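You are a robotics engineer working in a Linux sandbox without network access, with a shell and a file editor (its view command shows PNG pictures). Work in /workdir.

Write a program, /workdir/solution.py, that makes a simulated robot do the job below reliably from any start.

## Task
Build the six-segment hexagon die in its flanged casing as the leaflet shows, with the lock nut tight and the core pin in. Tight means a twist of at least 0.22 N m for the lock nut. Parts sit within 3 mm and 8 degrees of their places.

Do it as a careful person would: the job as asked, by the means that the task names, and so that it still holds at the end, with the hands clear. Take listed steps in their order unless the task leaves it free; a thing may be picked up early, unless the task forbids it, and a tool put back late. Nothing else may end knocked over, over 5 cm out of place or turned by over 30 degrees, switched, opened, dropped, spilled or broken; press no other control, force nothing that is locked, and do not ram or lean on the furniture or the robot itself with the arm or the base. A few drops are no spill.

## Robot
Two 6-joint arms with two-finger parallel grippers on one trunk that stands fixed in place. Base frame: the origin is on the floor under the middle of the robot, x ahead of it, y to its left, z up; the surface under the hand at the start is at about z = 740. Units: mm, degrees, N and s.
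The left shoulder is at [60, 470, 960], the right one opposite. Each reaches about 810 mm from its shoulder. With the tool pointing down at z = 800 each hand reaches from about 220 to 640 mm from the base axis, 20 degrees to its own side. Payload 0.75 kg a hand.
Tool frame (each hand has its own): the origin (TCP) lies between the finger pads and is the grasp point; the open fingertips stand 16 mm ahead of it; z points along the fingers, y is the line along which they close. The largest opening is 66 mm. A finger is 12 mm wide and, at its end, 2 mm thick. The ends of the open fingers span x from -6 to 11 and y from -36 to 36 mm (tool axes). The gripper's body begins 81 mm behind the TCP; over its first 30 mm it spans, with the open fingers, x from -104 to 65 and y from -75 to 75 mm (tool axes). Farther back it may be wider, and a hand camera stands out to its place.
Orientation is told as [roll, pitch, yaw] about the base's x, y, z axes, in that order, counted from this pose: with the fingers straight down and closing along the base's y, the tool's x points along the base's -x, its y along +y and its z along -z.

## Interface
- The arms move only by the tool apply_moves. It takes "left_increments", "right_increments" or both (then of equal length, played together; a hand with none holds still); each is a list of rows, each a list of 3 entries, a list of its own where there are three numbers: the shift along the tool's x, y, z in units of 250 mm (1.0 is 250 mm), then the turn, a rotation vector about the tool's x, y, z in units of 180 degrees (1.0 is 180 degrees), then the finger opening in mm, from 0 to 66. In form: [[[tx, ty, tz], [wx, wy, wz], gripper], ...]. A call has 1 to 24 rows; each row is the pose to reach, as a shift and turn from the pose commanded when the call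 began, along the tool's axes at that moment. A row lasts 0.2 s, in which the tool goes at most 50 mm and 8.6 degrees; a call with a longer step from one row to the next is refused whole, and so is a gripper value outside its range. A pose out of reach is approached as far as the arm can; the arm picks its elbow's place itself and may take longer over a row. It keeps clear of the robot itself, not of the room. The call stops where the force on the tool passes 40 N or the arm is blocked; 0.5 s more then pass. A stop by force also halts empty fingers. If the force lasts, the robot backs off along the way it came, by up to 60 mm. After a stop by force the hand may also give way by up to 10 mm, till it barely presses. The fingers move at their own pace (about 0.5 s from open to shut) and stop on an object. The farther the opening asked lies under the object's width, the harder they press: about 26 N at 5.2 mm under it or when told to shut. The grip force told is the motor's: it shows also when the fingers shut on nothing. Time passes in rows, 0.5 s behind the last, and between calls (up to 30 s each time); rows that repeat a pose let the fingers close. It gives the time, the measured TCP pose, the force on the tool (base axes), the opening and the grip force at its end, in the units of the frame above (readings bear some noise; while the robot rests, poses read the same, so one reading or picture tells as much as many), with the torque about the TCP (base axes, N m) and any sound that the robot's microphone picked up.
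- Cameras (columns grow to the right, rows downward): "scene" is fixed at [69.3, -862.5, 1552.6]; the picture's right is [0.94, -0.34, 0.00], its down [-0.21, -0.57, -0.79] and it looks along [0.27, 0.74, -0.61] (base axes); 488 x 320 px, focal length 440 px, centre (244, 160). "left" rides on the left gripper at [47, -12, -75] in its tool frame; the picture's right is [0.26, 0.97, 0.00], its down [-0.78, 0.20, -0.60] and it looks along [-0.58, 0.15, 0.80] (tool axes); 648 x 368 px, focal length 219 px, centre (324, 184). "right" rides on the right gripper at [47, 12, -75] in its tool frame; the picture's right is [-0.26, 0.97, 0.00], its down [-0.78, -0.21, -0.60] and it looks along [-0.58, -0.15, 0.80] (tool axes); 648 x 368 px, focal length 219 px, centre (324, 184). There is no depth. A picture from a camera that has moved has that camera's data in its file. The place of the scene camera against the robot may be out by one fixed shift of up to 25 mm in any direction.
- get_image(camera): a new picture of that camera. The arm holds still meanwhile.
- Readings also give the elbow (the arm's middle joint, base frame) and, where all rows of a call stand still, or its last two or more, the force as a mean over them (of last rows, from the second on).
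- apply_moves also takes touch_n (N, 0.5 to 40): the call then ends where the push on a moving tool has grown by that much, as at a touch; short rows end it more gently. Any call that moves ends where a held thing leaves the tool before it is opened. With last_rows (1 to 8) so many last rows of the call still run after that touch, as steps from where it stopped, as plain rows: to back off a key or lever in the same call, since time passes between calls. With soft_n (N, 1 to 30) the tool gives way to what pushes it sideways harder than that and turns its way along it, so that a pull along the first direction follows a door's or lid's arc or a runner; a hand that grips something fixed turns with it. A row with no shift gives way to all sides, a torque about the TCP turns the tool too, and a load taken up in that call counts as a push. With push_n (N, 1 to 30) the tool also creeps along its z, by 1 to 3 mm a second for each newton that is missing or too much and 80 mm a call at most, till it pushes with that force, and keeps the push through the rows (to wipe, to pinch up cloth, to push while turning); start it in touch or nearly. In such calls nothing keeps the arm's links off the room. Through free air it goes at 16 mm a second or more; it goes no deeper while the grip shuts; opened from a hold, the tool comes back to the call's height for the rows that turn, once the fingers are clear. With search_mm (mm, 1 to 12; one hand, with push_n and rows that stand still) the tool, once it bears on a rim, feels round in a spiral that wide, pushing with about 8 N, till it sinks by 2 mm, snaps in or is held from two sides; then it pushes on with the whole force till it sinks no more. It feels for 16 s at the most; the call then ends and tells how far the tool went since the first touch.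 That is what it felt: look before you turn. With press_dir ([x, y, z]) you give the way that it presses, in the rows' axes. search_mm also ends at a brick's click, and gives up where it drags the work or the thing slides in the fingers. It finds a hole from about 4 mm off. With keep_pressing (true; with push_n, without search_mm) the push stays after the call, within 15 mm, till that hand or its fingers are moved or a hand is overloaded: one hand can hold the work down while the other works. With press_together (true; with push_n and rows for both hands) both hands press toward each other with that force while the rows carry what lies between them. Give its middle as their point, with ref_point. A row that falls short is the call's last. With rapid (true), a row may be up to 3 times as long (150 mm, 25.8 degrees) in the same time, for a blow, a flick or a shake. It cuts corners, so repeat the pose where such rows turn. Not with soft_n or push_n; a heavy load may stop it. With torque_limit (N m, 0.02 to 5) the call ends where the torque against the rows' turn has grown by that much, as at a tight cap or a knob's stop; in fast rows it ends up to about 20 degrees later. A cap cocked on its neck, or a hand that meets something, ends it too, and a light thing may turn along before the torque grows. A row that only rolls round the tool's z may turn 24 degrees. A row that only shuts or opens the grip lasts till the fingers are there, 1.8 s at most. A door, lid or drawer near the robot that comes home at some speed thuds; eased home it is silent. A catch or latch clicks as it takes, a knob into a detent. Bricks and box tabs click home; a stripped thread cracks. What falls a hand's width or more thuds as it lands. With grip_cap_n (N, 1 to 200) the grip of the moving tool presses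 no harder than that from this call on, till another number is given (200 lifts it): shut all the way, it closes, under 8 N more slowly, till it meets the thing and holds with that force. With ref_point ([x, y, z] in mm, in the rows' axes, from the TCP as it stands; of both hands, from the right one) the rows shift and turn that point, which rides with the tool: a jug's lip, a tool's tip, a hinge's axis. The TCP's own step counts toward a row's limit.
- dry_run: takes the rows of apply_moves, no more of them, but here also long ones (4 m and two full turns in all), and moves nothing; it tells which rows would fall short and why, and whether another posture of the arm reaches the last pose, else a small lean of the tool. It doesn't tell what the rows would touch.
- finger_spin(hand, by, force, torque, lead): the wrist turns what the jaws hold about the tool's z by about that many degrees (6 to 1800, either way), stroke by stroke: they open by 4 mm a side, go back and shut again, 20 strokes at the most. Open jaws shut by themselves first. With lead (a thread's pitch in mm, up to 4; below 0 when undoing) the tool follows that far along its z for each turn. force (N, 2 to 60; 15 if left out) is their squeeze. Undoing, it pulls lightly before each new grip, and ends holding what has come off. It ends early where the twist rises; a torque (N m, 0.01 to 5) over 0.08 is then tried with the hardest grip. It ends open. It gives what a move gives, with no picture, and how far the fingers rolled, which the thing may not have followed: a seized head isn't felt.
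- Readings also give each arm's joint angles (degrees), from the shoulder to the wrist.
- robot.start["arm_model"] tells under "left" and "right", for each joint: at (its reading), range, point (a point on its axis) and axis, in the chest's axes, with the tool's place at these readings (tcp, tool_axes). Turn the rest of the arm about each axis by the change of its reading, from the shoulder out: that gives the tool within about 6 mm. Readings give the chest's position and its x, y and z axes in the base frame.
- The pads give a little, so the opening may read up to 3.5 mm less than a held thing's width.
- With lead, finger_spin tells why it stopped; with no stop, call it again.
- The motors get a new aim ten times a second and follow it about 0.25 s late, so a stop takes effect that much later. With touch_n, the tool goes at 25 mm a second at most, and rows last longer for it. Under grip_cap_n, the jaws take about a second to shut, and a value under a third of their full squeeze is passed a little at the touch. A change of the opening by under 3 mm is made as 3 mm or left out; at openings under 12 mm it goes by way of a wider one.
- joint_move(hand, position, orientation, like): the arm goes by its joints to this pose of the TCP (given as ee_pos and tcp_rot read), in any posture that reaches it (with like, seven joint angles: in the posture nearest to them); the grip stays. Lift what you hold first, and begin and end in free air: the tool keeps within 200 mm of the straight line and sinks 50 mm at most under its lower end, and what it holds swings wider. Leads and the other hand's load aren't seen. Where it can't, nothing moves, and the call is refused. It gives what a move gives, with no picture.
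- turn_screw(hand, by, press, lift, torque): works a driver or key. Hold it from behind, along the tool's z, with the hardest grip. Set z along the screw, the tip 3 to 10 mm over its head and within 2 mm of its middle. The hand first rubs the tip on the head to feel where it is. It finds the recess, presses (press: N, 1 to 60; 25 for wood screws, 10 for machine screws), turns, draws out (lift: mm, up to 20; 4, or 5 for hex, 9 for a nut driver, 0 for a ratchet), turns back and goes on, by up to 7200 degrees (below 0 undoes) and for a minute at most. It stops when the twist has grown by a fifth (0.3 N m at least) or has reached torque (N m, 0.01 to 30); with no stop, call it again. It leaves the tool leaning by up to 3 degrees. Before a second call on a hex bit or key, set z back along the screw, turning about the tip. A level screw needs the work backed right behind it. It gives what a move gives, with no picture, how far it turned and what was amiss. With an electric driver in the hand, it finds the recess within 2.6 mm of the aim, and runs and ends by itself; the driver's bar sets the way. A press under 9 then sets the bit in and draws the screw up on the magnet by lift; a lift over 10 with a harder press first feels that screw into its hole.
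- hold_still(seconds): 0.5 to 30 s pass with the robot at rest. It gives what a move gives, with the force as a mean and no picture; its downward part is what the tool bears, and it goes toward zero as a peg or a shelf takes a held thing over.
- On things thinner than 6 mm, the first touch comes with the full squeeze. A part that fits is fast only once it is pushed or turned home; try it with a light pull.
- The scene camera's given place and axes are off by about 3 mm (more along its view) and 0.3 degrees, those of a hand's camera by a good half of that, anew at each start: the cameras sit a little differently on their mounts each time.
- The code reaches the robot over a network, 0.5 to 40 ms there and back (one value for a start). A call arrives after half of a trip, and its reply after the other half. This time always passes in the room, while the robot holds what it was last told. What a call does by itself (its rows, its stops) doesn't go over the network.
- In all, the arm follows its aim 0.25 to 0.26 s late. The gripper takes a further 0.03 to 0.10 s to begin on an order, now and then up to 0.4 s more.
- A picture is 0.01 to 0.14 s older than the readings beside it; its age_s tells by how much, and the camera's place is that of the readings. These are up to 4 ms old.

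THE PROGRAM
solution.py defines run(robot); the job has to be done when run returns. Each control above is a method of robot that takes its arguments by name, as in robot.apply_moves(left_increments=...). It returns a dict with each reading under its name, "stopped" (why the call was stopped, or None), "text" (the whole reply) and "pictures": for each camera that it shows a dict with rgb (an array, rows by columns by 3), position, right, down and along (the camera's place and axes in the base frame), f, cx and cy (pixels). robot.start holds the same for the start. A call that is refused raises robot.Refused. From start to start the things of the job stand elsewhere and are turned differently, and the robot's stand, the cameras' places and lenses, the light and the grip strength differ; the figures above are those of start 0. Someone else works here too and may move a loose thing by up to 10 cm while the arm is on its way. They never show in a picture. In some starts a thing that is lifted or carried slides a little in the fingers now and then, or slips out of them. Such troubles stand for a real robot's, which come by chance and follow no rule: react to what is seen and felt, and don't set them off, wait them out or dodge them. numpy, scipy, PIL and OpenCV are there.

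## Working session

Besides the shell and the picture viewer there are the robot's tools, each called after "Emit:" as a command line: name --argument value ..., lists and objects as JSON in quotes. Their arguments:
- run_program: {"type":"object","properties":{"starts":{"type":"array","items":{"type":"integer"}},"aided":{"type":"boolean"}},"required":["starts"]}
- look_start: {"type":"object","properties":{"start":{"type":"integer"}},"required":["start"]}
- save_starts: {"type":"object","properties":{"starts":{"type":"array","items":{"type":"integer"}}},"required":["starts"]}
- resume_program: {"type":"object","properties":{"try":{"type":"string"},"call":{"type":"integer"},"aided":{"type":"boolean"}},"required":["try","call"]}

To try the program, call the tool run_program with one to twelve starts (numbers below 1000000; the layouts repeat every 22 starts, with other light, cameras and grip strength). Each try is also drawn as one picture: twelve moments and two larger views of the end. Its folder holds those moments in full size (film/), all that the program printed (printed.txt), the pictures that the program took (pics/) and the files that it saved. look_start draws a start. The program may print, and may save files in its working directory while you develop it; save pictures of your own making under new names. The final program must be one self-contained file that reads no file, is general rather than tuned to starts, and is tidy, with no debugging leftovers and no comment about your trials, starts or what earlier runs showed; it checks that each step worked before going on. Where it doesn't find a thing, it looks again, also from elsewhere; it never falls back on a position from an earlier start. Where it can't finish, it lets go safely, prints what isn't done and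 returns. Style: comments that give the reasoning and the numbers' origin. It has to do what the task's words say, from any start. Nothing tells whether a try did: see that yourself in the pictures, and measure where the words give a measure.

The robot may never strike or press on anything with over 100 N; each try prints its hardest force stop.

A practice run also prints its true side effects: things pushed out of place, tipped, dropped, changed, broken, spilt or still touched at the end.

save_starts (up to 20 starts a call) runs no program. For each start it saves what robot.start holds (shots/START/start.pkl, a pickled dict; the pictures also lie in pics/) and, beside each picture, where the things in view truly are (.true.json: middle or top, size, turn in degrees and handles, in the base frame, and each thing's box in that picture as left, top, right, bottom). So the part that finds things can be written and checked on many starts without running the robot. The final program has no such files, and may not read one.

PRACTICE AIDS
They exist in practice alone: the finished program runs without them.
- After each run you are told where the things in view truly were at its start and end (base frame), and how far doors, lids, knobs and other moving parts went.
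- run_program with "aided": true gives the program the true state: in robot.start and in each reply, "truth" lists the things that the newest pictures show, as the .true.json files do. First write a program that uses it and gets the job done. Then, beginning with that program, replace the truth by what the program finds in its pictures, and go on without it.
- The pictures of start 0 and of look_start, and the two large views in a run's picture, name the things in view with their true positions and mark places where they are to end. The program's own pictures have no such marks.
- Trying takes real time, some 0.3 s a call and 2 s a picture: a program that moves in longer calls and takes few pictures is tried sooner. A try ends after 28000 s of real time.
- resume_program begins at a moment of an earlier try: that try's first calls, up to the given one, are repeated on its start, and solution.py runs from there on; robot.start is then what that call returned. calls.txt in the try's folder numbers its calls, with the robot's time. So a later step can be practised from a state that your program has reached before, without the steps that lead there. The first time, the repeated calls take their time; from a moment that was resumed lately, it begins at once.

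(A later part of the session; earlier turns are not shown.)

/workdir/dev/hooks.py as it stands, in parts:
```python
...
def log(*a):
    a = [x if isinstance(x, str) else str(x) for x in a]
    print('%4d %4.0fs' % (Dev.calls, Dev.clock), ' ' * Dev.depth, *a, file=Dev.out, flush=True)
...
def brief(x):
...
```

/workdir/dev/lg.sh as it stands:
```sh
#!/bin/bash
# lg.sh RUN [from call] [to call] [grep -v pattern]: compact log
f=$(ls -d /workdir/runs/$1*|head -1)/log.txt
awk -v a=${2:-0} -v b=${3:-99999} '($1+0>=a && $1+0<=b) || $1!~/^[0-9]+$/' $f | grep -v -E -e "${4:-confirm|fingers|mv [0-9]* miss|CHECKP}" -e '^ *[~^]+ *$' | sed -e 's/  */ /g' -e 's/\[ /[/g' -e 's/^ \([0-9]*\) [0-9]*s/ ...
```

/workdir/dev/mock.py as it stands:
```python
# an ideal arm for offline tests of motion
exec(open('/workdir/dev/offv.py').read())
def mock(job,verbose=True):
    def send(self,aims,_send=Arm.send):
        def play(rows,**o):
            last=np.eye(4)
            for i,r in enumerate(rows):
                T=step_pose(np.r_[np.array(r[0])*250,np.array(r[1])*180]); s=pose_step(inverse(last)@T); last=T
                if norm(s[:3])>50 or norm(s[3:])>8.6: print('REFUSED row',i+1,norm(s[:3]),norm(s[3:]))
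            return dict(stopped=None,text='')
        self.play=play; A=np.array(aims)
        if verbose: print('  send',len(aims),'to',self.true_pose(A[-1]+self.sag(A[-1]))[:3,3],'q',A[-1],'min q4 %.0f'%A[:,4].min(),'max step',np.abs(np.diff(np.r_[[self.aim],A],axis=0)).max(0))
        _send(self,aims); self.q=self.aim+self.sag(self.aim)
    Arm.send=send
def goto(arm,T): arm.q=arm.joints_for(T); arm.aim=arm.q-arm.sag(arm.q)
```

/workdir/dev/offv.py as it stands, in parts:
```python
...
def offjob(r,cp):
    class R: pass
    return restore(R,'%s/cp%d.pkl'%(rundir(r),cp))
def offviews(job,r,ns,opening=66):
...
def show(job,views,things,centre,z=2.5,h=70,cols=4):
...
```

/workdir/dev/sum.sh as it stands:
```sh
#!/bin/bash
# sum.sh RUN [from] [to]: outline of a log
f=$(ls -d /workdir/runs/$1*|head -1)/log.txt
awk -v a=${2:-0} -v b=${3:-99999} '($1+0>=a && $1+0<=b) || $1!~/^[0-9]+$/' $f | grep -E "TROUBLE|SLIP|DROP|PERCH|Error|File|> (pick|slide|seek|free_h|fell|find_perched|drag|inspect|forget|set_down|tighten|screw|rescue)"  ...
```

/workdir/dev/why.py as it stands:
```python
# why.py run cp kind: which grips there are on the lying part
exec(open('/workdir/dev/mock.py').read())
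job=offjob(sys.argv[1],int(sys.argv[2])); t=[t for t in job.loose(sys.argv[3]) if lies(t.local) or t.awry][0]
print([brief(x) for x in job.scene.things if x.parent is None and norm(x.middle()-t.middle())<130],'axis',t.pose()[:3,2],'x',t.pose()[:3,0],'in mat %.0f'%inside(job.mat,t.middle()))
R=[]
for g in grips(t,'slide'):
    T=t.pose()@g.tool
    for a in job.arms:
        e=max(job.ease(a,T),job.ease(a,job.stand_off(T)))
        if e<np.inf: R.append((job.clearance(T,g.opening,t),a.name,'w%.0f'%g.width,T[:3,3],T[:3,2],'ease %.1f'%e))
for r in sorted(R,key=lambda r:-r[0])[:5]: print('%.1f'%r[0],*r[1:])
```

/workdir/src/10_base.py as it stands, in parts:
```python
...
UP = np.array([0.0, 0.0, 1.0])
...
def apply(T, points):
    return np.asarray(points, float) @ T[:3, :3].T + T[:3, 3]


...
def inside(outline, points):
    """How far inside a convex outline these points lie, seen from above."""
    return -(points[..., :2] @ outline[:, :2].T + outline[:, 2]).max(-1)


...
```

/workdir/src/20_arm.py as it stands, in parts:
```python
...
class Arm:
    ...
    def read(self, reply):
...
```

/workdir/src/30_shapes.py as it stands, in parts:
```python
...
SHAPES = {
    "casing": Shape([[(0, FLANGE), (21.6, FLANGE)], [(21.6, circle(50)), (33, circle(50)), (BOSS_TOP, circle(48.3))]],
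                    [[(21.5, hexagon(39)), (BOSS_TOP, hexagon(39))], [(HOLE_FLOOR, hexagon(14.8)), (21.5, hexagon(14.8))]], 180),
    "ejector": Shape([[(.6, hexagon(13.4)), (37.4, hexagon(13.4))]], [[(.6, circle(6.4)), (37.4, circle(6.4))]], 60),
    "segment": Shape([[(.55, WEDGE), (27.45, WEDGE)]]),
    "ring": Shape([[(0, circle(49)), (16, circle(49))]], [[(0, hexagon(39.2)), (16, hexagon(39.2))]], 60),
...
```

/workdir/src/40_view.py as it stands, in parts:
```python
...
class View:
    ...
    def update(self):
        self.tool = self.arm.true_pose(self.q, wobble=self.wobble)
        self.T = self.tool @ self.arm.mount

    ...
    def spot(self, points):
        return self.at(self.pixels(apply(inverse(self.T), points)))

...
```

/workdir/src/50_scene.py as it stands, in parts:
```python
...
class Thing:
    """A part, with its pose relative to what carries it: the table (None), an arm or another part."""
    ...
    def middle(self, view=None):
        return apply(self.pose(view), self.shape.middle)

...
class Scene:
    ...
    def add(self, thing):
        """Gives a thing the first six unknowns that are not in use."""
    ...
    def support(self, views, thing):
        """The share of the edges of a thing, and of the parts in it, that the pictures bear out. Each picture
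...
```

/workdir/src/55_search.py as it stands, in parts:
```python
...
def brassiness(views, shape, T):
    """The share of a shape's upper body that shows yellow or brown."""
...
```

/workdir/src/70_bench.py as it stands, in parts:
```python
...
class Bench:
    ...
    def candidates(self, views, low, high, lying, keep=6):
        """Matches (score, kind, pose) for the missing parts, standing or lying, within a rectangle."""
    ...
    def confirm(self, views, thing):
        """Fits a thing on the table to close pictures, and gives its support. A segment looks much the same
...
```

Emit:
run_program --starts '[83,84,85,86,87,88,89,90,91,92,100,103]' --aided true

```text
start 83: the program ran to its end; ended at 1002 s after 589 calls; force stops 0; side effects: none; picture: runs/033_start83/film.png
truly, at the start (base frame, mm): flanged casing middle [571.0, 202.0, 757.0], turned -163.0 degrees; hex ejector middle [617.0, -125.0, 759.0], turned -71.0 degrees; carbide segment middle [420.0, 258.0, 754.0], turned 49.0 degrees; carbide segment middle [355.0, -75.0, 754.0], turned -32.0 degrees; carbide segment middle [460.0, 96.0, 754.0], turned 170.0 degrees; carbide segment middle [525.0, -112.0, 754.0], turned -82.0 degrees; carbide segment middle [355.0, 24.0, 754.0], turned -159.0 degrees; carbide segment middle [446.0, 325.0, 754.0], turned -153.0 degrees; clamp ring middle [366.0, 90.0, 748.0], turned -28.0 degrees; core pin middle [450.0, -104.0, 779.0], turned -54.0 degrees; lock nut middle [528.0, 51.0, 755.0], turned -114.0 degrees; pin block middle [438.0, -87.0, 753.0], turned -54.0 degrees; blue piercing punch middle [560.0, 471.0, 779.0], turned -90.0 degrees; yellow hexagon punch middle [560.0, 515.0, 778.0], turned -90.0 degrees; keeper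 disc middle [440.0, 525.0, 748.0], turned -75.0 degrees; red upsetting punch middle [560.0, 559.0, 779.0], turned -90.0 degrees
truly, at the end (base frame, mm): flanged casing middle [541.0, 224.0, 757.0], turned 180.0 degrees; hex ejector middle [541.0, 223.0, 767.0], turned 0.0 degrees; carbide segment middle [553.0, 223.0, 776.0], turned 0.0 degrees; carbide segment middle [535.0, 234.0, 776.0], turned 119.0 degrees; carbide segment middle [534.0, 212.0, 776.0], turned -120.0 degrees; carbide segment middle [547.0, 234.0, 776.0], turned 60.0 degrees; carbide segment middle [547.0, 213.0, 776.0], turned -60.0 degrees; core pin middle [541.0, 223.0, 781.0], turned -15.0 degrees; lock nut middle [541.0, 224.0, 781.0], turned -143.0 degrees; leaflet middle [761.0, 195.0, 873.0], turned -87.0 degrees; blue piercing punch middle [560.0, 471.0, 779.0], turned -90.0 degrees; yellow hexagon punch middle [560.0, 515.0, 778.0], turned -90.0 degrees; punch stand middle [560.0, 515.0, 752.0], turned -90.0 degrees; red upsetting punch middle [560.0, 559.0, 779.0], turned -90.0 degrees; keeper disc middle [440.0, 525.0, 748.0], turned -75.0 degrees; pin block middle [437.0, -86.0, 753.0], turned -55.0 degrees
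Trouble: the right arm's move ended early (dropped)
Trouble: the left arm's move ended early (dropped)
The die is built; the nut bore 0.30 N m.
calls 589 real 1395 cpu 72 {'joint': (18, 12), 'apply': (463, 1078), 'get_i': (108, 106)}

start 84: the program ran to its end; ended at 883 s after 524 calls; force stops 0; side effects: none; picture: runs/033_start84/film.png
truly, at the start (base frame, mm): flanged casing middle [382.0, 262.0, 757.0], turned 47.0 degrees; hex ejector middle [557.0, 120.0, 759.0], turned -24.0 degrees; carbide segment middle [444.0, 181.0, 754.0], turned -68.0 degrees; carbide segment middle [278.0, -25.0, 754.0], turned 65.0 degrees; carbide segment middle [333.0, -35.0, 754.0], turned 124.0 degrees; carbide segment middle [361.0, 100.0, 754.0], turned 107.0 degrees; carbide segment middle [326.0, 178.0, 754.0], turned -174.0 degrees; carbide segment middle [377.0, 57.0, 754.0], turned -98.0 degrees; clamp ring middle [562.0, 48.0, 748.0], turned -80.0 degrees; core pin middle [400.0, -155.0, 779.0], turned -78.0 degrees; lock nut middle [436.0, -6.0, 755.0], turned 176.0 degrees; blue piercing punch middle [510.0, 421.0, 779.0], turned -90.0 degrees; yellow hexagon punch middle [510.0, 465.0, 778.0], turned -90.0 degrees; red upsetting punch middle [510.0, 509.0, 779.0], turned -90.0 degrees; punch stand middle [510.0, 465.0, 752.0], turned -90.0 degrees; pin block middle [395.0, -134.0, 753.0], turned -78.0 degrees
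truly, at the end (base frame, mm): flanged casing middle [293.0, 9.0, 757.0], turned 26.0 degrees; hex ejector middle [293.0, 9.0, 767.0], turned -34.0 degrees; carbide segment middle [292.0, -4.0, 776.0], turned -94.0 degrees; carbide segment middle [294.0, 21.0, 776.0], turned 86.0 degrees; carbide segment middle [304.0, 2.0, 776.0], turned -34.0 degrees; carbide segment middle [305.0, 14.0, 776.0], turned 26.0 degrees; carbide segment middle [282.0, 3.0, 776.0], turned -154.0 degrees; carbide segment middle [283.0, 16.0, 776.0], turned 146.0 degrees; core pin middle [293.0, 9.0, 781.0], turned -53.0 degrees; lock nut middle [293.0, 9.0, 781.0], turned 111.0 degrees; thumb nut middle [285.0, 500.0, 748.0], turned -90.0 degrees; pin block middle [394.0, -136.0, 753.0], turned -79.0 degrees; keeper disc middle [390.0, 475.0, 748.0], turned -75.0 degrees; blue piercing punch middle [510.0, 421.0, 779.0], turned -90.0 degrees; yellow hexagon punch middle [510.0, 465.0, 778.0], turned -90.0 degrees; red upsetting punch middle [510.0, 509.0, 779.0], turned -90.0 degrees
Trouble: the right arm's move ended early (dropped)
The die is built; the nut bore 0.40 N m.
calls 524 real 1298 cpu 64 {'joint': (16, 11), 'apply': (413, 984), 'get_i': (95, 90)}

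start 85: the program ran to its end; ended at 1119 s after 638 calls; force stops 0; side effects: none; picture: runs/033_start85/film.png
truly, at the start (base frame, mm): flanged casing middle [414.0, -105.0, 757.0], turned -73.0 degrees; hex ejector middle [520.0, -121.0, 759.0], turned 88.0 degrees; carbide segment middle [307.0, 158.0, 754.0], turned 118.0 degrees; carbide segment middle [560.0, 69.0, 754.0], turned 105.0 degrees; carbide segment middle [489.0, 86.0, 754.0], turned -91.0 degrees; carbide segment middle [528.0, -65.0, 754.0], turned -32.0 degrees; carbide segment middle [491.0, -7.0, 754.0], turned -161.0 degrees; carbide segment middle [627.0, -189.0, 754.0], turned 10.0 degrees; clamp ring middle [523.0, 215.0, 748.0], turned 147.0 degrees; core pin middle [522.0, -236.0, 779.0], turned -97.0 degrees; lock nut middle [401.0, -215.0, 755.0], turned 113.0 degrees; pin block middle [525.0, -215.0, 753.0], turned -97.0 degrees; blue piercing punch middle [560.0, 371.0, 779.0], turned -90.0 degrees; keeper disc middle [440.0, 425.0, 748.0], turned -75.0 degrees; thumb nut middle [335.0, 450.0, 748.0], turned -90.0 degrees; punch stand middle [560.0, 415.0, 752.0], turned -90.0 degrees
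truly, at the end (base frame, mm): flanged casing middle [338.0, 2.0, 757.0], turned -96.0 degrees; hex ejector middle [338.0, 2.0, 767.0], turned 85.0 degrees; carbide segment middle [349.0, -5.0, 776.0], turned -35.0 degrees; carbide segment middle [349.0, 8.0, 776.0], turned 25.0 degrees; carbide segment middle [326.0, -3.0, 776.0], turned -155.0 degrees; carbide segment middle [337.0, -10.0, 776.0], turned -95.0 degrees; carbide segment middle [328.0, 10.0, 776.0], turned 145.0 degrees; carbide segment middle [339.0, 15.0, 776.0], turned 85.0 degrees; clamp ring middle [338.0, 3.0, 782.0], turned 145.0 degrees; core pin middle [338.0, 3.0, 781.0], turned 4.0 degrees; lock nut middle [338.0, 2.0, 781.0], turned 52.0 degrees; thumb nut middle [335.0, 450.0, 748.0], turned -90.0 degrees; keeper disc middle [440.0, 425.0, 748.0], turned -75.0 degrees; pin block middle [524.0, -216.0, 753.0], turned -98.0 degrees; cassette base middle [465.0, 580.0, 769.0], turned -90.0 degrees; punch stand middle [560.0, 415.0, 752.0], turned -90.0 degrees
Trouble: the right arm's move ended early (dropped)
The die is built; the nut bore 0.33 N m.
calls 638 real 1622 cpu 151 {'joint': (16, 10), 'apply': (499, 1192), 'get_i': (123, 124)}

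start 86: the program ran to its end; ended at 930 s after 542 calls; force stops 0; side effects: none; picture: runs/033_start86/film.png
truly, at the start (base frame, mm): flanged casing middle [308.0, -172.0, 757.0], turned -98.0 degrees; hex ejector middle [399.0, -67.0, 759.0], turned -76.0 degrees; carbide segment middle [443.0, -111.0, 754.0], turned -149.0 degrees; carbide segment middle [513.0, -102.0, 754.0], turned 136.0 degrees; carbide segment middle [426.0, 264.0, 754.0], turned 18.0 degrees; carbide segment middle [493.0, -188.0, 754.0], turned 134.0 degrees; carbide segment middle [472.0, 93.0, 754.0], turned -81.0 degrees; carbide segment middle [385.0, -22.0, 754.0], turned -147.0 degrees; clamp ring middle [400.0, 60.0, 748.0], turned 129.0 degrees; core pin middle [581.0, -256.0, 779.0], turned -97.0 degrees; lock nut middle [538.0, 8.0, 755.0], turned -110.0 degrees; pin block middle [584.0, -235.0, 753.0], turned -97.0 degrees
truly, at the end (base frame, mm): flanged casing middle [332.0, -9.0, 757.0], turned -114.0 degrees; hex ejector middle [332.0, -9.0, 767.0], turned -53.0 degrees; carbide segment middle [319.0, -10.0, 776.0], turned -173.0 degrees; carbide segment middle [344.0, -7.0, 776.0], turned 7.0 degrees; carbide segment middle [340.0, -19.0, 776.0], turned -53.0 degrees; carbide segment middle [337.0, 3.0, 776.0], turned 67.0 degrees; carbide segment middle [327.0, -20.0, 776.0], turned -113.0 degrees; carbide segment middle [324.0, 2.0, 776.0], turned 127.0 degrees; core pin middle [332.0, -9.0, 781.0], turned -61.0 degrees; lock nut middle [332.0, -9.0, 781.0], turned -166.0 degrees; thumb nut middle [335.0, 450.0, 748.0], turned -90.0 degrees; keeper disc middle [440.0, 425.0, 748.0], turned -75.0 degrees; cassette base middle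 [465.0, 580.0, 769.0], turned -90.0 degrees; yellow hexagon punch middle [560.0, 415.0, 778.0], turned -90.0 degrees; blue piercing punch middle [560.0, 371.0, 779.0], turned -90.0 degrees; red upsetting punch middle [560.0, 459.0, 779.0], turned -90.0 degrees
Trouble: the left arm's move ended early (dropped)
Trouble: the left arm's move ended early (dropped)
Trouble: the right arm's move ended early (dropped)
The die is built; the nut bore 0.33 N m.
calls 542 real 1333 cpu 78 {'joint': (19, 13), 'apply': (422, 1004), 'get_i': (101, 103)}

start 87: the program ran to its end; ended at 1628 s after 933 calls; force stops 0; side effects: none; picture: runs/033_start87/film.png
truly, at the start (base frame, mm): flanged casing middle [316.0, -193.0, 757.0], turned -117.0 degrees; hex ejector middle [282.0, -105.0, 759.0], turned 0.0 degrees; carbide segment middle [531.0, 87.0, 754.0], turned 55.0 degrees; carbide segment middle [480.0, 294.0, 754.0], turned -67.0 degrees; carbide segment middle [393.0, 111.0, 754.0], turned -35.0 degrees; carbide segment middle [410.0, 159.0, 754.0], turned 59.0 degrees; carbide segment middle [453.0, 244.0, 754.0], turned -85.0 degrees; carbide segment middle [413.0, 272.0, 754.0], turned 29.0 degrees; clamp ring middle [353.0, 10.0, 748.0], turned 83.0 degrees; core pin middle [562.0, -160.0, 779.0], turned -66.0 degrees; lock nut middle [427.0, -154.0, 755.0], turned 59.0 degrees; pin block middle [553.0, -140.0, 753.0], turned -66.0 degrees; keeper disc middle [390.0, 475.0, 748.0], turned -75.0 degrees
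truly, at the end (base frame, mm): flanged casing middle [319.0, -189.0, 757.0], turned -134.0 degrees; hex ejector middle [319.0, -189.0, 767.0], turned -14.0 degrees; carbide segment middle [327.0, -180.0, 776.0], turned 47.0 degrees; carbide segment middle [331.0, -192.0, 776.0], turned -14.0 degrees; carbide segment middle [315.0, -177.0, 776.0], turned 106.0 degrees; carbide segment middle [307.0, -186.0, 776.0], turned 167.0 degrees; carbide segment middle [310.0, -199.0, 776.0], turned -133.0 degrees; carbide segment middle [322.0, -202.0, 776.0], turned -74.0 degrees; clamp ring middle [319.0, -190.0, 782.0], turned 107.0 degrees; core pin middle [319.0, -189.0, 781.0], turned -135.0 degrees; lock nut middle [319.0, -189.0, 781.0], turned -27.0 degrees; pin block middle [551.0, -142.0, 753.0], turned -69.0 degrees
Trouble: the right arm's move ended early (stopped in row 7 (right hand): the held thing left the tool; the commanded pose is now the measured one)
Trouble: the right arm's move ended early (stopped in row 7 (right hand): the held thing left the tool; the commanded pose is now the measured one)
Trouble: the right arm's move ended early (stopped in row 6 (right hand): the held thing left the tool; the commanded pose is now the measured one)
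Trouble: the right arm's move ended early (dropped)
Trouble: the right arm's move ended early (dropped)
Trouble: the right arm's move ended early (stopped in row 5 (right hand): the held thing left the tool; the commanded pose is now the measured one)
Trouble: the right arm's move ended early (dropped)
Trouble: the right arm's move ended early (stopped in row 6 (right hand): the held thing left the tool; the commanded pose is now the measured one)
The die is built; the nut bore 0.44 N m.
calls 933 real 2112 cpu 141 {'joint': (30, 19), 'apply': (725, 1621), 'get_i': (178, 159)}

start 88: the program ran to its end; ended at 1319 s after 756 calls; force stops 0; side effects: none; picture: runs/033_start88/film.png
truly, at the start (base frame, mm): flanged casing middle [333.0, -122.0, 757.0], turned 169.0 degrees; hex ejector middle [540.0, 58.0, 759.0], turned 121.0 degrees; carbide segment middle [384.0, -45.0, 754.0], turned 35.0 degrees; carbide segment middle [460.0, 226.0, 754.0], turned -21.0 degrees; carbide segment middle [518.0, 276.0, 754.0], turned 130.0 degrees; carbide segment middle [551.0, 22.0, 754.0], turned 65.0 degrees; carbide segment middle [336.0, -6.0, 754.0], turned -152.0 degrees; carbide segment middle [453.0, 38.0, 754.0], turned 98.0 degrees; clamp ring middle [400.0, 194.0, 748.0], turned -173.0 degrees; core pin middle [556.0, -133.0, 779.0], turned -100.0 degrees; lock nut middle [428.0, -212.0, 755.0], turned 102.0 degrees; pin block middle [559.0, -112.0, 753.0], turned -100.0 degrees; blue piercing punch middle [510.0, 421.0, 779.0], turned -90.0 degrees; keeper disc middle [390.0, 475.0, 748.0], turned -75.0 degrees
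truly, at the end (base frame, mm): flanged casing middle [305.0, -5.0, 757.0], turned 142.0 degrees; hex ejector middle [305.0, -4.0, 767.0], turned 22.0 degrees; carbide segment middle [303.0, -17.0, 776.0], turned -98.0 degrees; carbide segment middle [316.0, 0.0, 776.0], turned 22.0 degrees; carbide segment middle [306.0, 8.0, 776.0], turned 82.0 degrees; carbide segment middle [293.0, -9.0, 776.0], turned -158.0 degrees; carbide segment middle [295.0, 3.0, 776.0], turned 142.0 degrees; carbide segment middle [315.0, -12.0, 776.0], turned -38.0 degrees; clamp ring middle [304.0, -4.0, 782.0], turned 142.0 degrees; core pin middle [305.0, -5.0, 781.0], turned -81.0 degrees; lock nut middle [305.0, -5.0, 781.0], turned -13.0 degrees; keeper disc middle [390.0, 475.0, 748.0], turned -75.0 degrees; blue piercing punch middle [510.0, 421.0, 779.0], turned -90.0 degrees; yellow hexagon punch middle [510.0, 465.0, 778.0], turned -90.0 degrees; red upsetting punch middle [510.0, 509.0, 779.0], turned -90.0 degrees; pin block middle [559.0, -113.0, 753.0], turned -100.0 degrees
Trouble: the right arm's move ended early (stopped in row 4 (right hand): the held thing left the tool; the commanded pose is now the measured one)
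Trouble: the right arm's move ended early (dropped)
Trouble: the left arm's move ended early (dropped)
Trouble: the segment is not where it was
Trouble: the right arm's move ended early (dropped)
The die is built; the nut bore 0.30 N m.
calls 756 real 1745 cpu 81 {'joint': (24, 17), 'apply': (587, 1406), 'get_i': (145, 149)}

start 89: the program ran to its end; ended at 1172 s after 686 calls; force stops 0; side effects: none; picture: runs/033_start89/film.png
truly, at the start (base frame, mm): flanged casing middle [300.0, -90.0, 757.0], turned -22.0 degrees; hex ejector middle [465.0, -338.0, 759.0], turned -146.0 degrees; carbide segment middle [386.0, -155.0, 754.0], turned -82.0 degrees; carbide segment middle [270.0, 152.0, 754.0], turned 65.0 degrees; carbide segment middle [381.0, 140.0, 754.0], turned -172.0 degrees; carbide segment middle [473.0, 167.0, 754.0], turned -91.0 degrees; carbide segment middle [616.0, -126.0, 754.0], turned -23.0 degrees; carbide segment middle [395.0, 93.0, 754.0], turned 77.0 degrees; clamp ring middle [259.0, -248.0, 748.0], turned 107.0 degrees; core pin middle [490.0, -199.0, 779.0], turned -93.0 degrees; lock nut middle [416.0, 7.0, 755.0], turned 113.0 degrees; pin block middle [491.0, -178.0, 753.0], turned -93.0 degrees; blue piercing punch middle [510.0, 321.0, 779.0], turned -90.0 degrees
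truly, at the end (base frame, mm): flanged casing middle [282.0, -21.0, 757.0], turned -42.0 degrees; hex ejector middle [282.0, -21.0, 767.0], turned -104.0 degrees; carbide segment middle [291.0, -30.0, 776.0], turned -44.0 degrees; carbide segment middle [285.0, -9.0, 776.0], turned 76.0 degrees; carbide segment middle [279.0, -33.0, 776.0], turned -104.0 degrees; carbide segment middle [273.0, -12.0, 776.0], turned 136.0 degrees; carbide segment middle [270.0, -24.0, 776.0], turned -164.0 degrees; carbide segment middle [294.0, -18.0, 776.0], turned 16.0 degrees; core pin middle [282.0, -21.0, 781.0], turned -94.0 degrees; lock nut middle [282.0, -21.0, 781.0], turned 17.0 degrees; thumb nut middle [285.0, 400.0, 748.0], turned -90.0 degrees; keeper disc middle [390.0, 375.0, 748.0], turned -75.0 degrees; cassette base middle [415.0, 530.0, 769.0], turned -90.0 degrees; pin block middle [490.0, -179.0, 753.0], turned -95.0 degrees; red upsetting punch middle [510.0, 409.0, 779.0], turned -90.0 degrees; punch stand middle [510.0, 365.0, 752.0], turned -90.0 degrees
Trouble: the right arm's move ended early (stopped in row 7 (right hand): the held thing left the tool; the commanded pose is now the measured one)
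Trouble: the left arm's move ended early (dropped)
Trouble: the left arm's move ended early (dropped)
Trouble: the left arm's move ended early (stopped in row 5 (left hand): the held thing left the tool; the commanded pose is now the measured one)
The die is built; the nut bore 0.39 N m.
calls 686 real 1623 cpu 95 {'joint': (22, 15), 'apply': (540, 1233), 'get_i': (124, 116)}

start 90: the program ran to its end; ended at 1168 s after 671 calls; force stops 0; side effects: none; picture: runs/033_start90/film.png
truly, at the start (base frame, mm): flanged casing middle [509.0, 44.0, 757.0], turned -76.0 degrees; hex ejector middle [467.0, -167.0, 759.0], turned -66.0 degrees; carbide segment middle [353.0, 124.0, 754.0], turned 9.0 degrees; carbide segment middle [454.0, 192.0, 754.0], turned 100.0 degrees; carbide segment middle [429.0, 82.0, 754.0], turned -157.0 degrees; carbide segment middle [642.0, 87.0, 754.0], turned 148.0 degrees; carbide segment middle [530.0, 163.0, 754.0], turned 133.0 degrees; carbide segment middle [434.0, -11.0, 754.0], turned 137.0 degrees; clamp ring middle [603.0, -162.0, 748.0], turned 72.0 degrees; core pin middle [611.0, -86.0, 779.0], turned -91.0 degrees; lock nut middle [470.0, -108.0, 755.0], turned -1.0 degrees; yellow hexagon punch middle [560.0, 515.0, 778.0], turned -90.0 degrees; pin block middle [611.0, -65.0, 753.0], turned -91.0 degrees; keeper disc middle [440.0, 525.0, 748.0], turned -75.0 degrees; punch stand middle [560.0, 515.0, 752.0], turned -90.0 degrees; red upsetting punch middle [560.0, 559.0, 779.0], turned -90.0 degrees
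truly, at the end (base frame, mm): flanged casing middle [328.0, 5.0, 757.0], turned -93.0 degrees; hex ejector middle [328.0, 5.0, 767.0], turned -33.0 degrees; carbide segment middle [328.0, 17.0, 776.0], turned 86.0 degrees; carbide segment middle [338.0, -2.0, 776.0], turned -33.0 degrees; carbide segment middle [317.0, 12.0, 776.0], turned 147.0 degrees; carbide segment middle [327.0, -8.0, 776.0], turned -94.0 degrees; carbide segment middle [339.0, 10.0, 776.0], turned 27.0 degrees; carbide segment middle [316.0, -1.0, 776.0], turned -153.0 degrees; clamp ring middle [328.0, 4.0, 782.0], turned -33.0 degrees; core pin middle [653.0, -21.0, 745.0], turned -13.0 degrees; lock nut middle [328.0, 5.0, 781.0], turned -45.0 degrees; pin block middle [609.0, -66.0, 753.0], turned -92.0 degrees; leaflet middle [783.0, 28.0, 873.0], turned -89.0 degrees; thumb nut middle [335.0, 550.0, 748.0], turned -90.0 degrees; keeper disc middle [440.0, 525.0, 748.0], turned -75.0 degrees; blue piercing punch middle [560.0, 471.0, 779.0], turned -90.0 degrees
Trouble: the left arm's move ended early (dropped)
Trouble: the right arm's move ended early (dropped)
Trouble: no way to take hold of the pin
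Trouble: no way to take hold of the pin
Trouble: no way to take hold of the pin
Trouble: no way to take hold of the pin
Trouble: no way to take hold of the pin
Trouble: no way to take hold of the pin
Not done: pin
calls 671 real 1576 cpu 89 {'joint': (19, 13), 'apply': (530, 1214), 'get_i': (122, 118)}

start 91: the program ran to its end; ended at 2303 s after 1263 calls; force stops 0; side effects: none; picture: runs/033_start91/film.png
truly, at the start (base frame, mm): flanged casing middle [466.0, 270.0, 757.0], turned 159.0 degrees; hex ejector middle [464.0, -76.0, 759.0], turned -7.0 degrees; carbide segment middle [402.0, 65.0, 754.0], turned 76.0 degrees; carbide segment middle [447.0, 90.0, 754.0], turned 114.0 degrees; carbide segment middle [442.0, 46.0, 754.0], turned -82.0 degrees; carbide segment middle [496.0, 434.0, 754.0], turned 15.0 degrees; carbide segment middle [444.0, 130.0, 754.0], turned -168.0 degrees; carbide segment middle [616.0, 167.0, 754.0], turned 72.0 degrees; clamp ring middle [373.0, -44.0, 748.0], turned -4.0 degrees; core pin middle [575.0, -97.0, 779.0], turned -75.0 degrees; lock nut middle [525.0, 125.0, 755.0], turned 79.0 degrees; blue piercing punch middle [560.0, 521.0, 779.0], turned -90.0 degrees; yellow hexagon punch middle [560.0, 565.0, 778.0], turned -90.0 degrees; keeper disc middle [440.0, 575.0, 748.0], turned -75.0 degrees; thumb nut middle [335.0, 600.0, 748.0], turned -90.0 degrees; punch stand middle [560.0, 565.0, 752.0], turned -90.0 degrees
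truly, at the end (base frame, mm): flanged casing middle [330.0, -6.0, 757.0], turned 122.0 degrees; core pin middle [359.0, -177.0, 745.0], turned 161.0 degrees; lock nut middle [330.0, -6.0, 781.0], turned 72.0 degrees; pin block middle [568.0, -77.0, 753.0], turned -76.0 degrees; leaflet middle [799.0, 128.0, 873.0], turned -80.0 degrees; blue piercing punch middle [560.0, 521.0, 779.0], turned -90.0 degrees
Trouble: the left arm's move ended early (dropped)
Trouble: the left arm's move ended early (dropped)
Trouble: the nut is not where it was
Trouble: the left arm's move ended early (dropped)
Trouble: the right arm's move ended early (dropped)
Trouble: can't find the pin
Trouble: can't find the pin
Trouble: can't find the pin
Trouble: can't find the pin
EXC RuntimeError('dev time cap')
calls 1264 real 3001 cpu 490 {'joint': (29, 20), 'apply': (934, 2143), 'get_i': (300, 254)}

start 92: the program ran to its end; ended at 1450 s after 841 calls; force stops 0; side effects: none; picture: runs/033_start92/film.png
truly, at the start (base frame, mm): flanged casing middle [412.0, 99.0, 757.0], turned 22.0 degrees; hex ejector middle [348.0, 7.0, 759.0], turned 42.0 degrees; carbide segment middle [467.0, -3.0, 754.0], turned 7.0 degrees; carbide segment middle [475.0, -81.0, 754.0], turned -70.0 degrees; carbide segment middle [493.0, 271.0, 754.0], turned 162.0 degrees; carbide segment middle [501.0, -35.0, 754.0], turned -105.0 degrees; carbide segment middle [555.0, 141.0, 754.0], turned 90.0 degrees; carbide segment middle [528.0, 28.0, 754.0], turned -94.0 degrees; clamp ring middle [423.0, 274.0, 748.0], turned -134.0 degrees; core pin middle [631.0, -103.0, 779.0], turned -105.0 degrees; lock nut middle [314.0, -89.0, 755.0], turned 128.0 degrees; blue piercing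 punch middle [560.0, 471.0, 779.0], turned -90.0 degrees; pin block middle [636.0, -83.0, 753.0], turned -105.0 degrees; keeper disc middle [440.0, 525.0, 748.0], turned -75.0 degrees; thumb nut middle [335.0, 550.0, 748.0], turned -90.0 degrees; punch stand middle [560.0, 515.0, 752.0], turned -90.0 degrees
truly, at the end (base frame, mm): flanged casing middle [337.0, 9.0, 757.0], turned 2.0 degrees; hex ejector middle [337.0, 8.0, 767.0], turned 62.0 degrees; carbide segment middle [331.0, -3.0, 776.0], turned -118.0 degrees; carbide segment middle [343.0, -2.0, 776.0], turned -58.0 degrees; carbide segment middle [324.0, 8.0, 776.0], turned -178.0 degrees; carbide segment middle [330.0, 19.0, 776.0], turned 122.0 degrees; carbide segment middle [349.0, 9.0, 776.0], turned 2.0 degrees; carbide segment middle [342.0, 20.0, 776.0], turned 62.0 degrees; clamp ring middle [337.0, 9.0, 782.0], turned -177.0 degrees; core pin middle [337.0, 8.0, 781.0], turned -107.0 degrees; lock nut middle [337.0, 9.0, 781.0], turned 107.0 degrees; thumb nut middle [335.0, 550.0, 748.0], turned -90.0 degrees; keeper disc middle [440.0, 525.0, 748.0], turned -75.0 degrees; blue piercing punch middle [560.0, 471.0, 779.0], turned -90.0 degrees; pin block middle [635.0, -83.0, 753.0], turned -106.0 degrees; yellow hexagon punch middle [560.0, 515.0, 778.0], turned -90.0 degrees
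Trouble: the left arm's move ended early (dropped)
Trouble: the left arm's move ended early (stopped in row 6 (left hand): the held thing left the tool; the commanded pose is now the measured one)
Trouble: the left arm's move ended early (stopped in row 7 (left hand): the held thing left the tool; the commanded pose is now the measured one)
Trouble: the left arm's move ended early (dropped)
Trouble: the right arm's move ended early (dropped)
Trouble: the left arm's move ended early (stopped in row 8 (left hand): the held thing left the tool; the commanded pose is now the measured one)
Trouble: the left arm's move ended early (dropped)
The die is built; the nut bore 0.34 N m.
calls 841 real 1878 cpu 102 {'joint': (29, 22), 'apply': (660, 1457), 'get_i': (152, 146)}

start 100: the program ran to its end; ended at 1216 s after 711 calls; force stops 0; side effects: none; picture: runs/033_start100/film.png
truly, at the start (base frame, mm): flanged casing middle [476.0, 84.0, 757.0], turned 105.0 degrees; hex ejector middle [306.0, -341.0, 759.0], turned -75.0 degrees; carbide segment middle [608.0, -94.0, 754.0], turned 86.0 degrees; carbide segment middle [505.0, -30.0, 754.0], turned -38.0 degrees; carbide segment middle [296.0, 92.0, 754.0], turned -151.0 degrees; carbide segment middle [443.0, -147.0, 754.0], turned 29.0 degrees; carbide segment middle [580.0, -39.0, 754.0], turned -128.0 degrees; carbide segment middle [397.0, -9.0, 754.0], turned -178.0 degrees; clamp ring middle [422.0, -249.0, 748.0], turned 23.0 degrees; core pin middle [573.0, -321.0, 779.0], turned -79.0 degrees; lock nut middle [363.0, -108.0, 755.0], turned -126.0 degrees; pin block middle [569.0, -300.0, 753.0], turned -79.0 degrees; thumb nut middle [335.0, 350.0, 748.0], turned -90.0 degrees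; keeper disc middle [440.0, 325.0, 748.0], turned -75.0 degrees; blue piercing punch middle [560.0, 271.0, 779.0], turned -90.0 degrees
truly, at the end (base frame, mm): flanged casing middle [341.0, 12.0, 757.0], turned 64.0 degrees; hex ejector middle [342.0, 12.0, 767.0], turned -55.0 degrees; carbide segment middle [354.0, 13.0, 776.0], turned 4.0 degrees; carbide segment middle [349.0, 1.0, 776.0], turned -56.0 degrees; carbide segment middle [335.0, 23.0, 776.0], turned 125.0 degrees; carbide segment middle [336.0, 1.0, 776.0], turned -116.0 degrees; carbide segment middle [347.0, 23.0, 776.0], turned 64.0 degrees; carbide segment middle [329.0, 11.0, 776.0], turned -176.0 degrees; clamp ring middle [342.0, 12.0, 782.0], turned 64.0 degrees; core pin middle [341.0, 12.0, 781.0], turned -45.0 degrees; lock nut middle [341.0, 12.0, 781.0], turned 171.0 degrees; thumb nut middle [335.0, 350.0, 748.0], turned -90.0 degrees; keeper disc middle [440.0, 325.0, 748.0], turned -75.0 degrees; cassette base middle [465.0, 480.0, 769.0], turned -90.0 degrees; red upsetting punch middle [560.0, 359.0, 779.0], turned -90.0 degrees; blue piercing punch middle [560.0, 271.0, 779.0], turned -90.0 degrees
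Trouble: the left arm's move ended early (dropped)
Trouble: the right arm's move ended early (dropped)
Trouble: the right arm's move ended early (dropped)
Trouble: the right arm's move ended early (dropped)
The die is built; the nut bore 0.30 N m.
calls 711 real 1713 cpu 94 {'joint': (26, 21), 'apply': (559, 1304), 'get_i': (126, 127)}

start 103: the program ran to its end; ended at 1318 s after 767 calls; force stops 0; side effects: none; picture: runs/033_start103/film.png
truly, at the start (base frame, mm): flanged casing middle [521.0, 161.0, 757.0], turned -122.0 degrees; hex ejector middle [396.0, -159.0, 759.0], turned 54.0 degrees; carbide segment middle [454.0, 67.0, 754.0], turned 73.0 degrees; carbide segment middle [424.0, 115.0, 754.0], turned -82.0 degrees; carbide segment middle [374.0, -20.0, 754.0], turned -29.0 degrees; carbide segment middle [406.0, 456.0, 754.0], turned 21.0 degrees; carbide segment middle [287.0, 189.0, 754.0], turned -142.0 degrees; carbide segment middle [338.0, 116.0, 754.0], turned -155.0 degrees; clamp ring middle [262.0, -52.0, 748.0], turned -33.0 degrees; core pin middle [525.0, -38.0, 779.0], turned -112.0 degrees; lock nut middle [354.0, -88.0, 755.0], turned -62.0 degrees; pin block middle [533.0, -19.0, 753.0], turned -112.0 degrees; blue piercing punch middle [510.0, 521.0, 779.0], turned -90.0 degrees
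truly, at the end (base frame, mm): flanged casing middle [298.0, 3.0, 757.0], turned -136.0 degrees; hex ejector middle [299.0, 3.0, 767.0], turned 165.0 degrees; carbide segment middle [308.0, 12.0, 776.0], turned 45.0 degrees; carbide segment middle [286.0, 6.0, 776.0], turned 165.0 degrees; carbide segment middle [311.0, -1.0, 776.0], turned -16.0 degrees; carbide segment middle [296.0, 16.0, 776.0], turned 105.0 degrees; carbide segment middle [302.0, -9.0, 776.0], turned -76.0 degrees; carbide segment middle [289.0, -6.0, 776.0], turned -136.0 degrees; clamp ring middle [299.0, 3.0, 782.0], turned -15.0 degrees; core pin middle [298.0, 4.0, 781.0], turned -80.0 degrees; lock nut middle [298.0, 3.0, 781.0], turned -152.0 degrees; pin block middle [533.0, -19.0, 753.0], turned -113.0 degrees; blue piercing punch middle [510.0, 521.0, 779.0], turned -90.0 degrees; yellow hexagon punch middle [510.0, 565.0, 778.0], turned -90.0 degrees; punch stand middle [510.0, 565.0, 752.0], turned -90.0 degrees; red upsetting punch middle [510.0, 609.0, 779.0], turned -90.0 degrees
Trouble: the left arm's move ended early (dropped)
Trouble: the left arm's move ended early (dropped)
Trouble: the left arm's move ended early (dropped)
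Trouble: the left arm's move ended early (stopped in row 7 (left hand): the held thing left the tool; the commanded pose is now the measured one)
Trouble: the left arm's move ended early (stopped in row 5 (left hand): the held thing left the tool; the commanded pose is now the measured one)
Trouble: the left arm's move ended early (dropped)
Trouble: the fingers did not get round the ring
The die is built; the nut bore 0.36 N m.
calls 767 real 1813 cpu 139 {'joint': (31, 21), 'apply': (602, 1367), 'get_i': (134, 126)}
```

```bash
cd /workdir && dev/sum.sh 033_start91 700 1000 | grep -v inspect | cut -c1-90 | tail -14; grep -E "inspect|confirm" runs/033_start91/log.txt | grep -E "pin@\[ ?3[4-7][0-9.]* +-1[6-9]|< confirm" | tail -5 | cut -c1-140; echo; dev/sum.sh 033_start87 | grep -E -B1 "SLIP" | cut -c1-100; ls runs/033_start91/cp*.pkl | sed 's/.*\/cp//' | sort -n | tail -7 | tr '\n' ' '; ls runs/033_start90/cp*.pkl | sed 's/.*\/cp//' | sort -n | tail -2 | tr '\n' ' '
```

```text
 File "solution.py", line 2217, in run
 File "solution.py", line 2359, in step
 File "solution.py", line 2194, in step
 File "solution.py", line 2267, in g
 File "solution.py", line 2147, in seek
 File "solution.py", line 2324, in survey
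 File "solution.py", line 2267, in g
 File "solution.py", line 1311, in survey
 File "solution.py", line 1306, in look_from
 File "solution.py", line 2275, in look
 File "solution.py", line 1233, in look
 File "solution.py", line 2245, in g
 if time.time() - Dev.t0 > 3000: raise RuntimeError('dev time cap')
RuntimeError: dev time cap
1195 2183s     < confirm 0.37 
1205 2200s     < confirm 0.44 
1216 2219s     < confirm 0.20 
1225 2235s     < confirm 0.27 
1236 2255s     < confirm 0.29 

237 > pick right segment@[289 -43 754] ( 0 w 12)
250 SLIP at (array([291.9, -41.0, 778]), 'segment') [267.3, 428.6, 990] [294.5, -38.6, 802]
--
292 > pick right segment@[300 -78 746] ( 55 w 21)
304 SLIP at (array([303.8, -93.4, 756]), 'segment') [267.3, 428.8, 990] [311.1, -89.0, 787]
--
325 > pick right segment@[300 -92 746] ( 55 w 21)
337 SLIP at (array([304.5, -108.4, 756]), 'segment') [267.3, 428.9, 990] [311.2, -100.9, 787]
--
795 > pick right pin@[311 -44 744] ( 57 w 12)
808 SLIP at (array([330.1, -62.3, 786]), 'pin') [269.3, 428.1, 994] [332.6, -55.6, 832]
--
869 > pick right pin@[320 -119 744] ( 57 w 12)
880 SLIP at (array([319.5, -92.4, 762]), 'pin') [269.3, 428.1, 994] [316.1, -89.7, 785]
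489.pkl 566.pkl 603.pkl 866.pkl 955.pkl 1120.pkl 1247.pkl 553.pkl 669.pkl 
```

```bash
cd /workdir && dev/sum.sh 033_start91 560 870 | grep -v -E "inspect|File|Error" | cut -c1-90 | head -14; awk '$1>=630 && $1<=870' runs/033_start91/log.txt | grep -E "inspect|confirm|search" | awk '{$2=""; print}' | cut -c1-70 | grep -v -E "inspect.*pin@\[ ?(1|2|6|7)" | head -40; grep -E "inspect" runs/033_start91/log.txt | grep -E "pin@\[ ?3[2-9][0-9.]* +-1[4-9]" | cut -c1-100 | head -5
```

```text
566 > slide_die [-142 -272 -0]
581 > tighten left nut@[328 -1 781]
603 > pick right pin@[580 -99 779] ( 20 w 12)
619 DROP pin@[392 -31 849] casing [330 -5 757] open 0.0
620 TROUBLE the right arm's move ended early (dropped)
620 > forget pin@[391 -31 850]
622 > seek pin [391 -31 740]
682 > fell_on pin [391 -31 740] (-inf,40)
682 > find_perched pin casing@[333 -6 757] ([333 -6 748] y122)
695 PERCH pin on casing None [(359, -177, 745, 161, 87)] [(330, -6, 757, 122, 0)]
851 > fell_on pin [391 -31 740] (40,150)
851 > find_perched pin block@[574 -78 753] ()
866 PERCH pin on block None [(359, -177, 745, 161, 87)] [(568, -77, 753, -76, 0)]
866 TROUBLE can't find the pin
631  > search pin (v112,v113,v114) [ 251.6 -171.0] [531.6 109.0]
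631  > inspect (v112,v113,v114) pin@[ 457.4 -173.4 744.9]
631  > inspect (v112,v113,v114) pin@[ 330.0 -172.6 744.9]
642  > confirm (v115,v116,v117) pin@[ 324.9 -176.7 744.9]
642  < confirm 0.37
642  > inspect (v112,v113,v114) pin@[ 343.3 -172.6 744.9]
642  > inspect (v112,v113,v114) pin@[ 301.6 -172.6 744.9]
653  > confirm (v118,v119,v120) pin@[ 318.9 -178.3 744.9]
653  < confirm 0.27
653  > inspect (v112,v113,v114) pin@[ 421.5 -172.6 744.9]
653  > inspect (v112,v113,v114) pin@[ 366.5 -173.4 744.9]
653  > inspect (v112,v113,v114) pin@[ 398.2 -171.8 744.9]
663  > confirm (v121,v122,v123) pin@[ 396.4 -176.5 744.9]
663  < confirm 0.41
663  > inspect (v112,v113,v114) pin@[ 520.7 -173.4 744.9]
674  > confirm (v124,v125,v126) pin@[ 275.5 -176.5 744.9]
674  < confirm 0.37
674  > inspect (v112,v113,v114) pin@[ 497.4 -173.4 744.9]
674  > inspect (v112,v113,v114) pin@[534.0 -55.9 744.9]
674  > inspect (v112,v113,v114) pin@[ 349.9 -163.5 779.0]
682  < search False
750  > search pin (v134,v135,v136) [ 200.0 -440.0] [720.0 520.0]
750  > inspect (v134,v135,v136) pin@[ 359.1 -180.1 744.9]
760  > confirm (v152,v153,v154) pin@[ 361.3 -180.5 744.9]
760  < confirm 0.50
760  > inspect (v134,v135,v136) pin@[ 338.4 -175.0 744.9]
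770  > confirm (v155,v156,v157) pin@[ 326.3 -176.9 744.9]
770  < confirm 0.34
770  > inspect (v134,v135,v136) pin@[ 400.0 -174.2 744.9]
780  > confirm (v158,v159,v160) pin@[ 405.4 -176.0 744.9]
780  < confirm 0.45
780  > inspect (v134,v135,v136) pin@[ 419.2 -175.0 744.9]
792  > confirm (v161,v162,v163) pin@[ 277.6 -175.5 744.9]
792  < confirm 0.37
792  > inspect (v134,v135,v136) pin@[ 481.7 -175.8 744.9]
792  > inspect (v134,v135,v136) pin@[ 462.5 -175.8 744.9]
792  > inspect (v134,v135,v136) pin@[ 494.2 -175.8 744.9]
803  > confirm (v164,v165,v166) pin@[ 623.7 -177.6 744.9]
803  < confirm 0.22
815  > confirm (v167,v168,v169) pin@[ 639.9 -177.7 744.9]
 631 1046s    > inspect (v112,v113,v114) pin@[ 330.0 -172.6  744.9]
 642 1068s    > inspect (v112,v113,v114) pin@[ 343.3 -172.6  744.9]
 653 1086s    > inspect (v112,v113,v114) pin@[ 366.5 -173.4  744.9]
 653 1086s    > inspect (v112,v113,v114) pin@[ 398.2 -171.8  744.9]
 674 1122s    > inspect (v112,v113,v114) pin@[ 349.9 -163.5  779.0]
```

```bash
cd /workdir && cat > dev/t91.py <<'E'
exec(open('/workdir/dev/offv.py').read())
job=offjob('033_start91',866); vs=offviews(job,'033_start91',[152,153,154])
for v in vs: v.update()
p=np.array([361.3,-180.5,745]); print('in mat',inside(job.mat,p))
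f=[x for ly in (False,True) for x in job.candidates(vs,p[:2]-15,p[:2]+15,ly,1)]; s,k,T=max(f,key=lambda x:x[0]); t=job.scene.add(Thing(k,T))
print(s,job.confirm(vs,t),brief(t),t.local[:3,2],'brass',brassiness(vs,t.shape,t.local),[round(job.scene.support([v],t),2) for v in vs])
show(job,vs,[t],t.middle(),2.2,75,3)
E
OMP_NUM_THREADS=1 python3 dev/t91.py | cut -c1-200
```

```text
in mat -32.5
 866    0s  > confirm (v152,v153,v154) pin@[ 361.3 -182.1  744.9]
 866    0s   adj v154 tool [ 0.7 -0.7  0.2  0.1  0.1 -0.0] pin 0.49 d1.2
 866    0s  < confirm 0.49 
0.3860987407405202 0.49036060527686826 pin@[ 361.3 -181.4  744.9] [-0.4 -0.9  0.1] brass 0.8082191780821918 [np.float64(0.49), np.float64(0.4), np.float64(0.5)]
```

View /workdir/v/a.png

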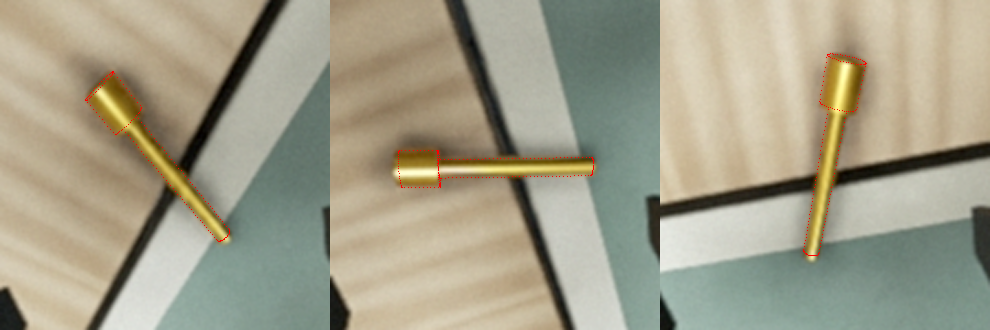

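```bash
cd /workdir && cat > dev/t91.py <<'E'
exec(open('/workdir/dev/offv.py').read())
job=offjob('033_start91',866)
for n,p in ((152,(361.3,-180.5)),(158,(405,-176)),(121,(396,-176.5)),(115,(325,-176.7)),(161,(277.6,-175.5))):
    vs=offviews(job,'033_start91',[n,n+1,n+2]); p=np.array(p)
    f=[x for ly in (False,True) for x in job.candidates(vs,p[:2]-15,p[:2]+15,ly,1)]; s,k,T=max(f,key=lambda x:x[0])
    P=apply(T,np.arange(4,64,3.)[:,None]*UP); c=np.concatenate([np.log(v.rgb[v.spot(P)]+8.) for v in vs])
    print(n,'%.2f'%s,'brass %.2f'%brassiness(vs,SHAPES[k],T),'R/B quantiles',np.quantile(c[:,0]-c[:,2],[.1,.5,.9])*10,'mat %.0f'%inside(job.mat,T[:3,3]))
E
OMP_NUM_THREADS=1 python3 dev/t91.py | cut -c1-200;  OMP_NUM_THREADS=1 python3 dev/why.py 033_start90 669 pin;  dev/sum.sh 033_start90 630 670 | grep -v inspect | head -5; dev/lg.sh 033_start87 292 305 'confirm|CHECKP|inspect|truth' | cut -c1-120 | tail -9
```

```text
152 0.39 brass 0.90 R/B quantiles [  8.2  10.3  13.6] mat -4
158 0.38 brass 0.36 R/B quantiles [ 1.8  2.9  3.8] mat -28
121 0.37 brass 0.38 R/B quantiles [ 1.7  3.0  4.6] mat -28
115 0.42 brass 0.82 R/B quantiles [  1.8   3.0  10.9] mat -28
161 0.36 brass 0.00 R/B quantiles [ 0.7  2.4  3.9] mat -29
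['block@[616.6 -67.4 752.8]', 'pin@[655.7 -21.0 744.9]'] axis [-0.4 -0.9  0.1] x [-0.0 -0.1 -1.0] in mat 15
669 > drag pin@[655 -21 744] 
669 TROUBLE no way to take hold of the pin
669 > drag pin@[655 -21 744] 
669 TROUBLE no way to take hold of the pin
669 > drag pin@[655 -21 744] 
301 mv 6 miss [-0.8 -0.5 -0.6 -0.3 0.1 0.1] F [0.5 0.4 0.5]
302 mv 14 c miss [0.0 0.1 0.1 -0.1 0.0 0.1] F [-0.5 0.7 1.8]
303 fingers 0 -> 19.8 32.8
304 SLIP at (array([303.8, -93.4, 756.6]), 'segment') [267.3, 428.8, 990.6] [311.1, -89.0, 787.6]
304 !! apply_moves right joints allow a turn about the tool's z of: [100.0, -240.0] | stopped in row 7 (right hand): the
305 TROUBLE the right arm's move ended early (stopped in row 7 (right hand): the held thing left the tool; the commanded
305 TROUBLE the right arm's move ended early (stopped in row 7 (right hand): the held thing left the tool; the commanded
305 TROUBLE the right arm's move ended early (stopped in row 7 (right hand): the held thing left the tool; the commanded
305 > forget segment@[300.1 -77.7 775.2]
```

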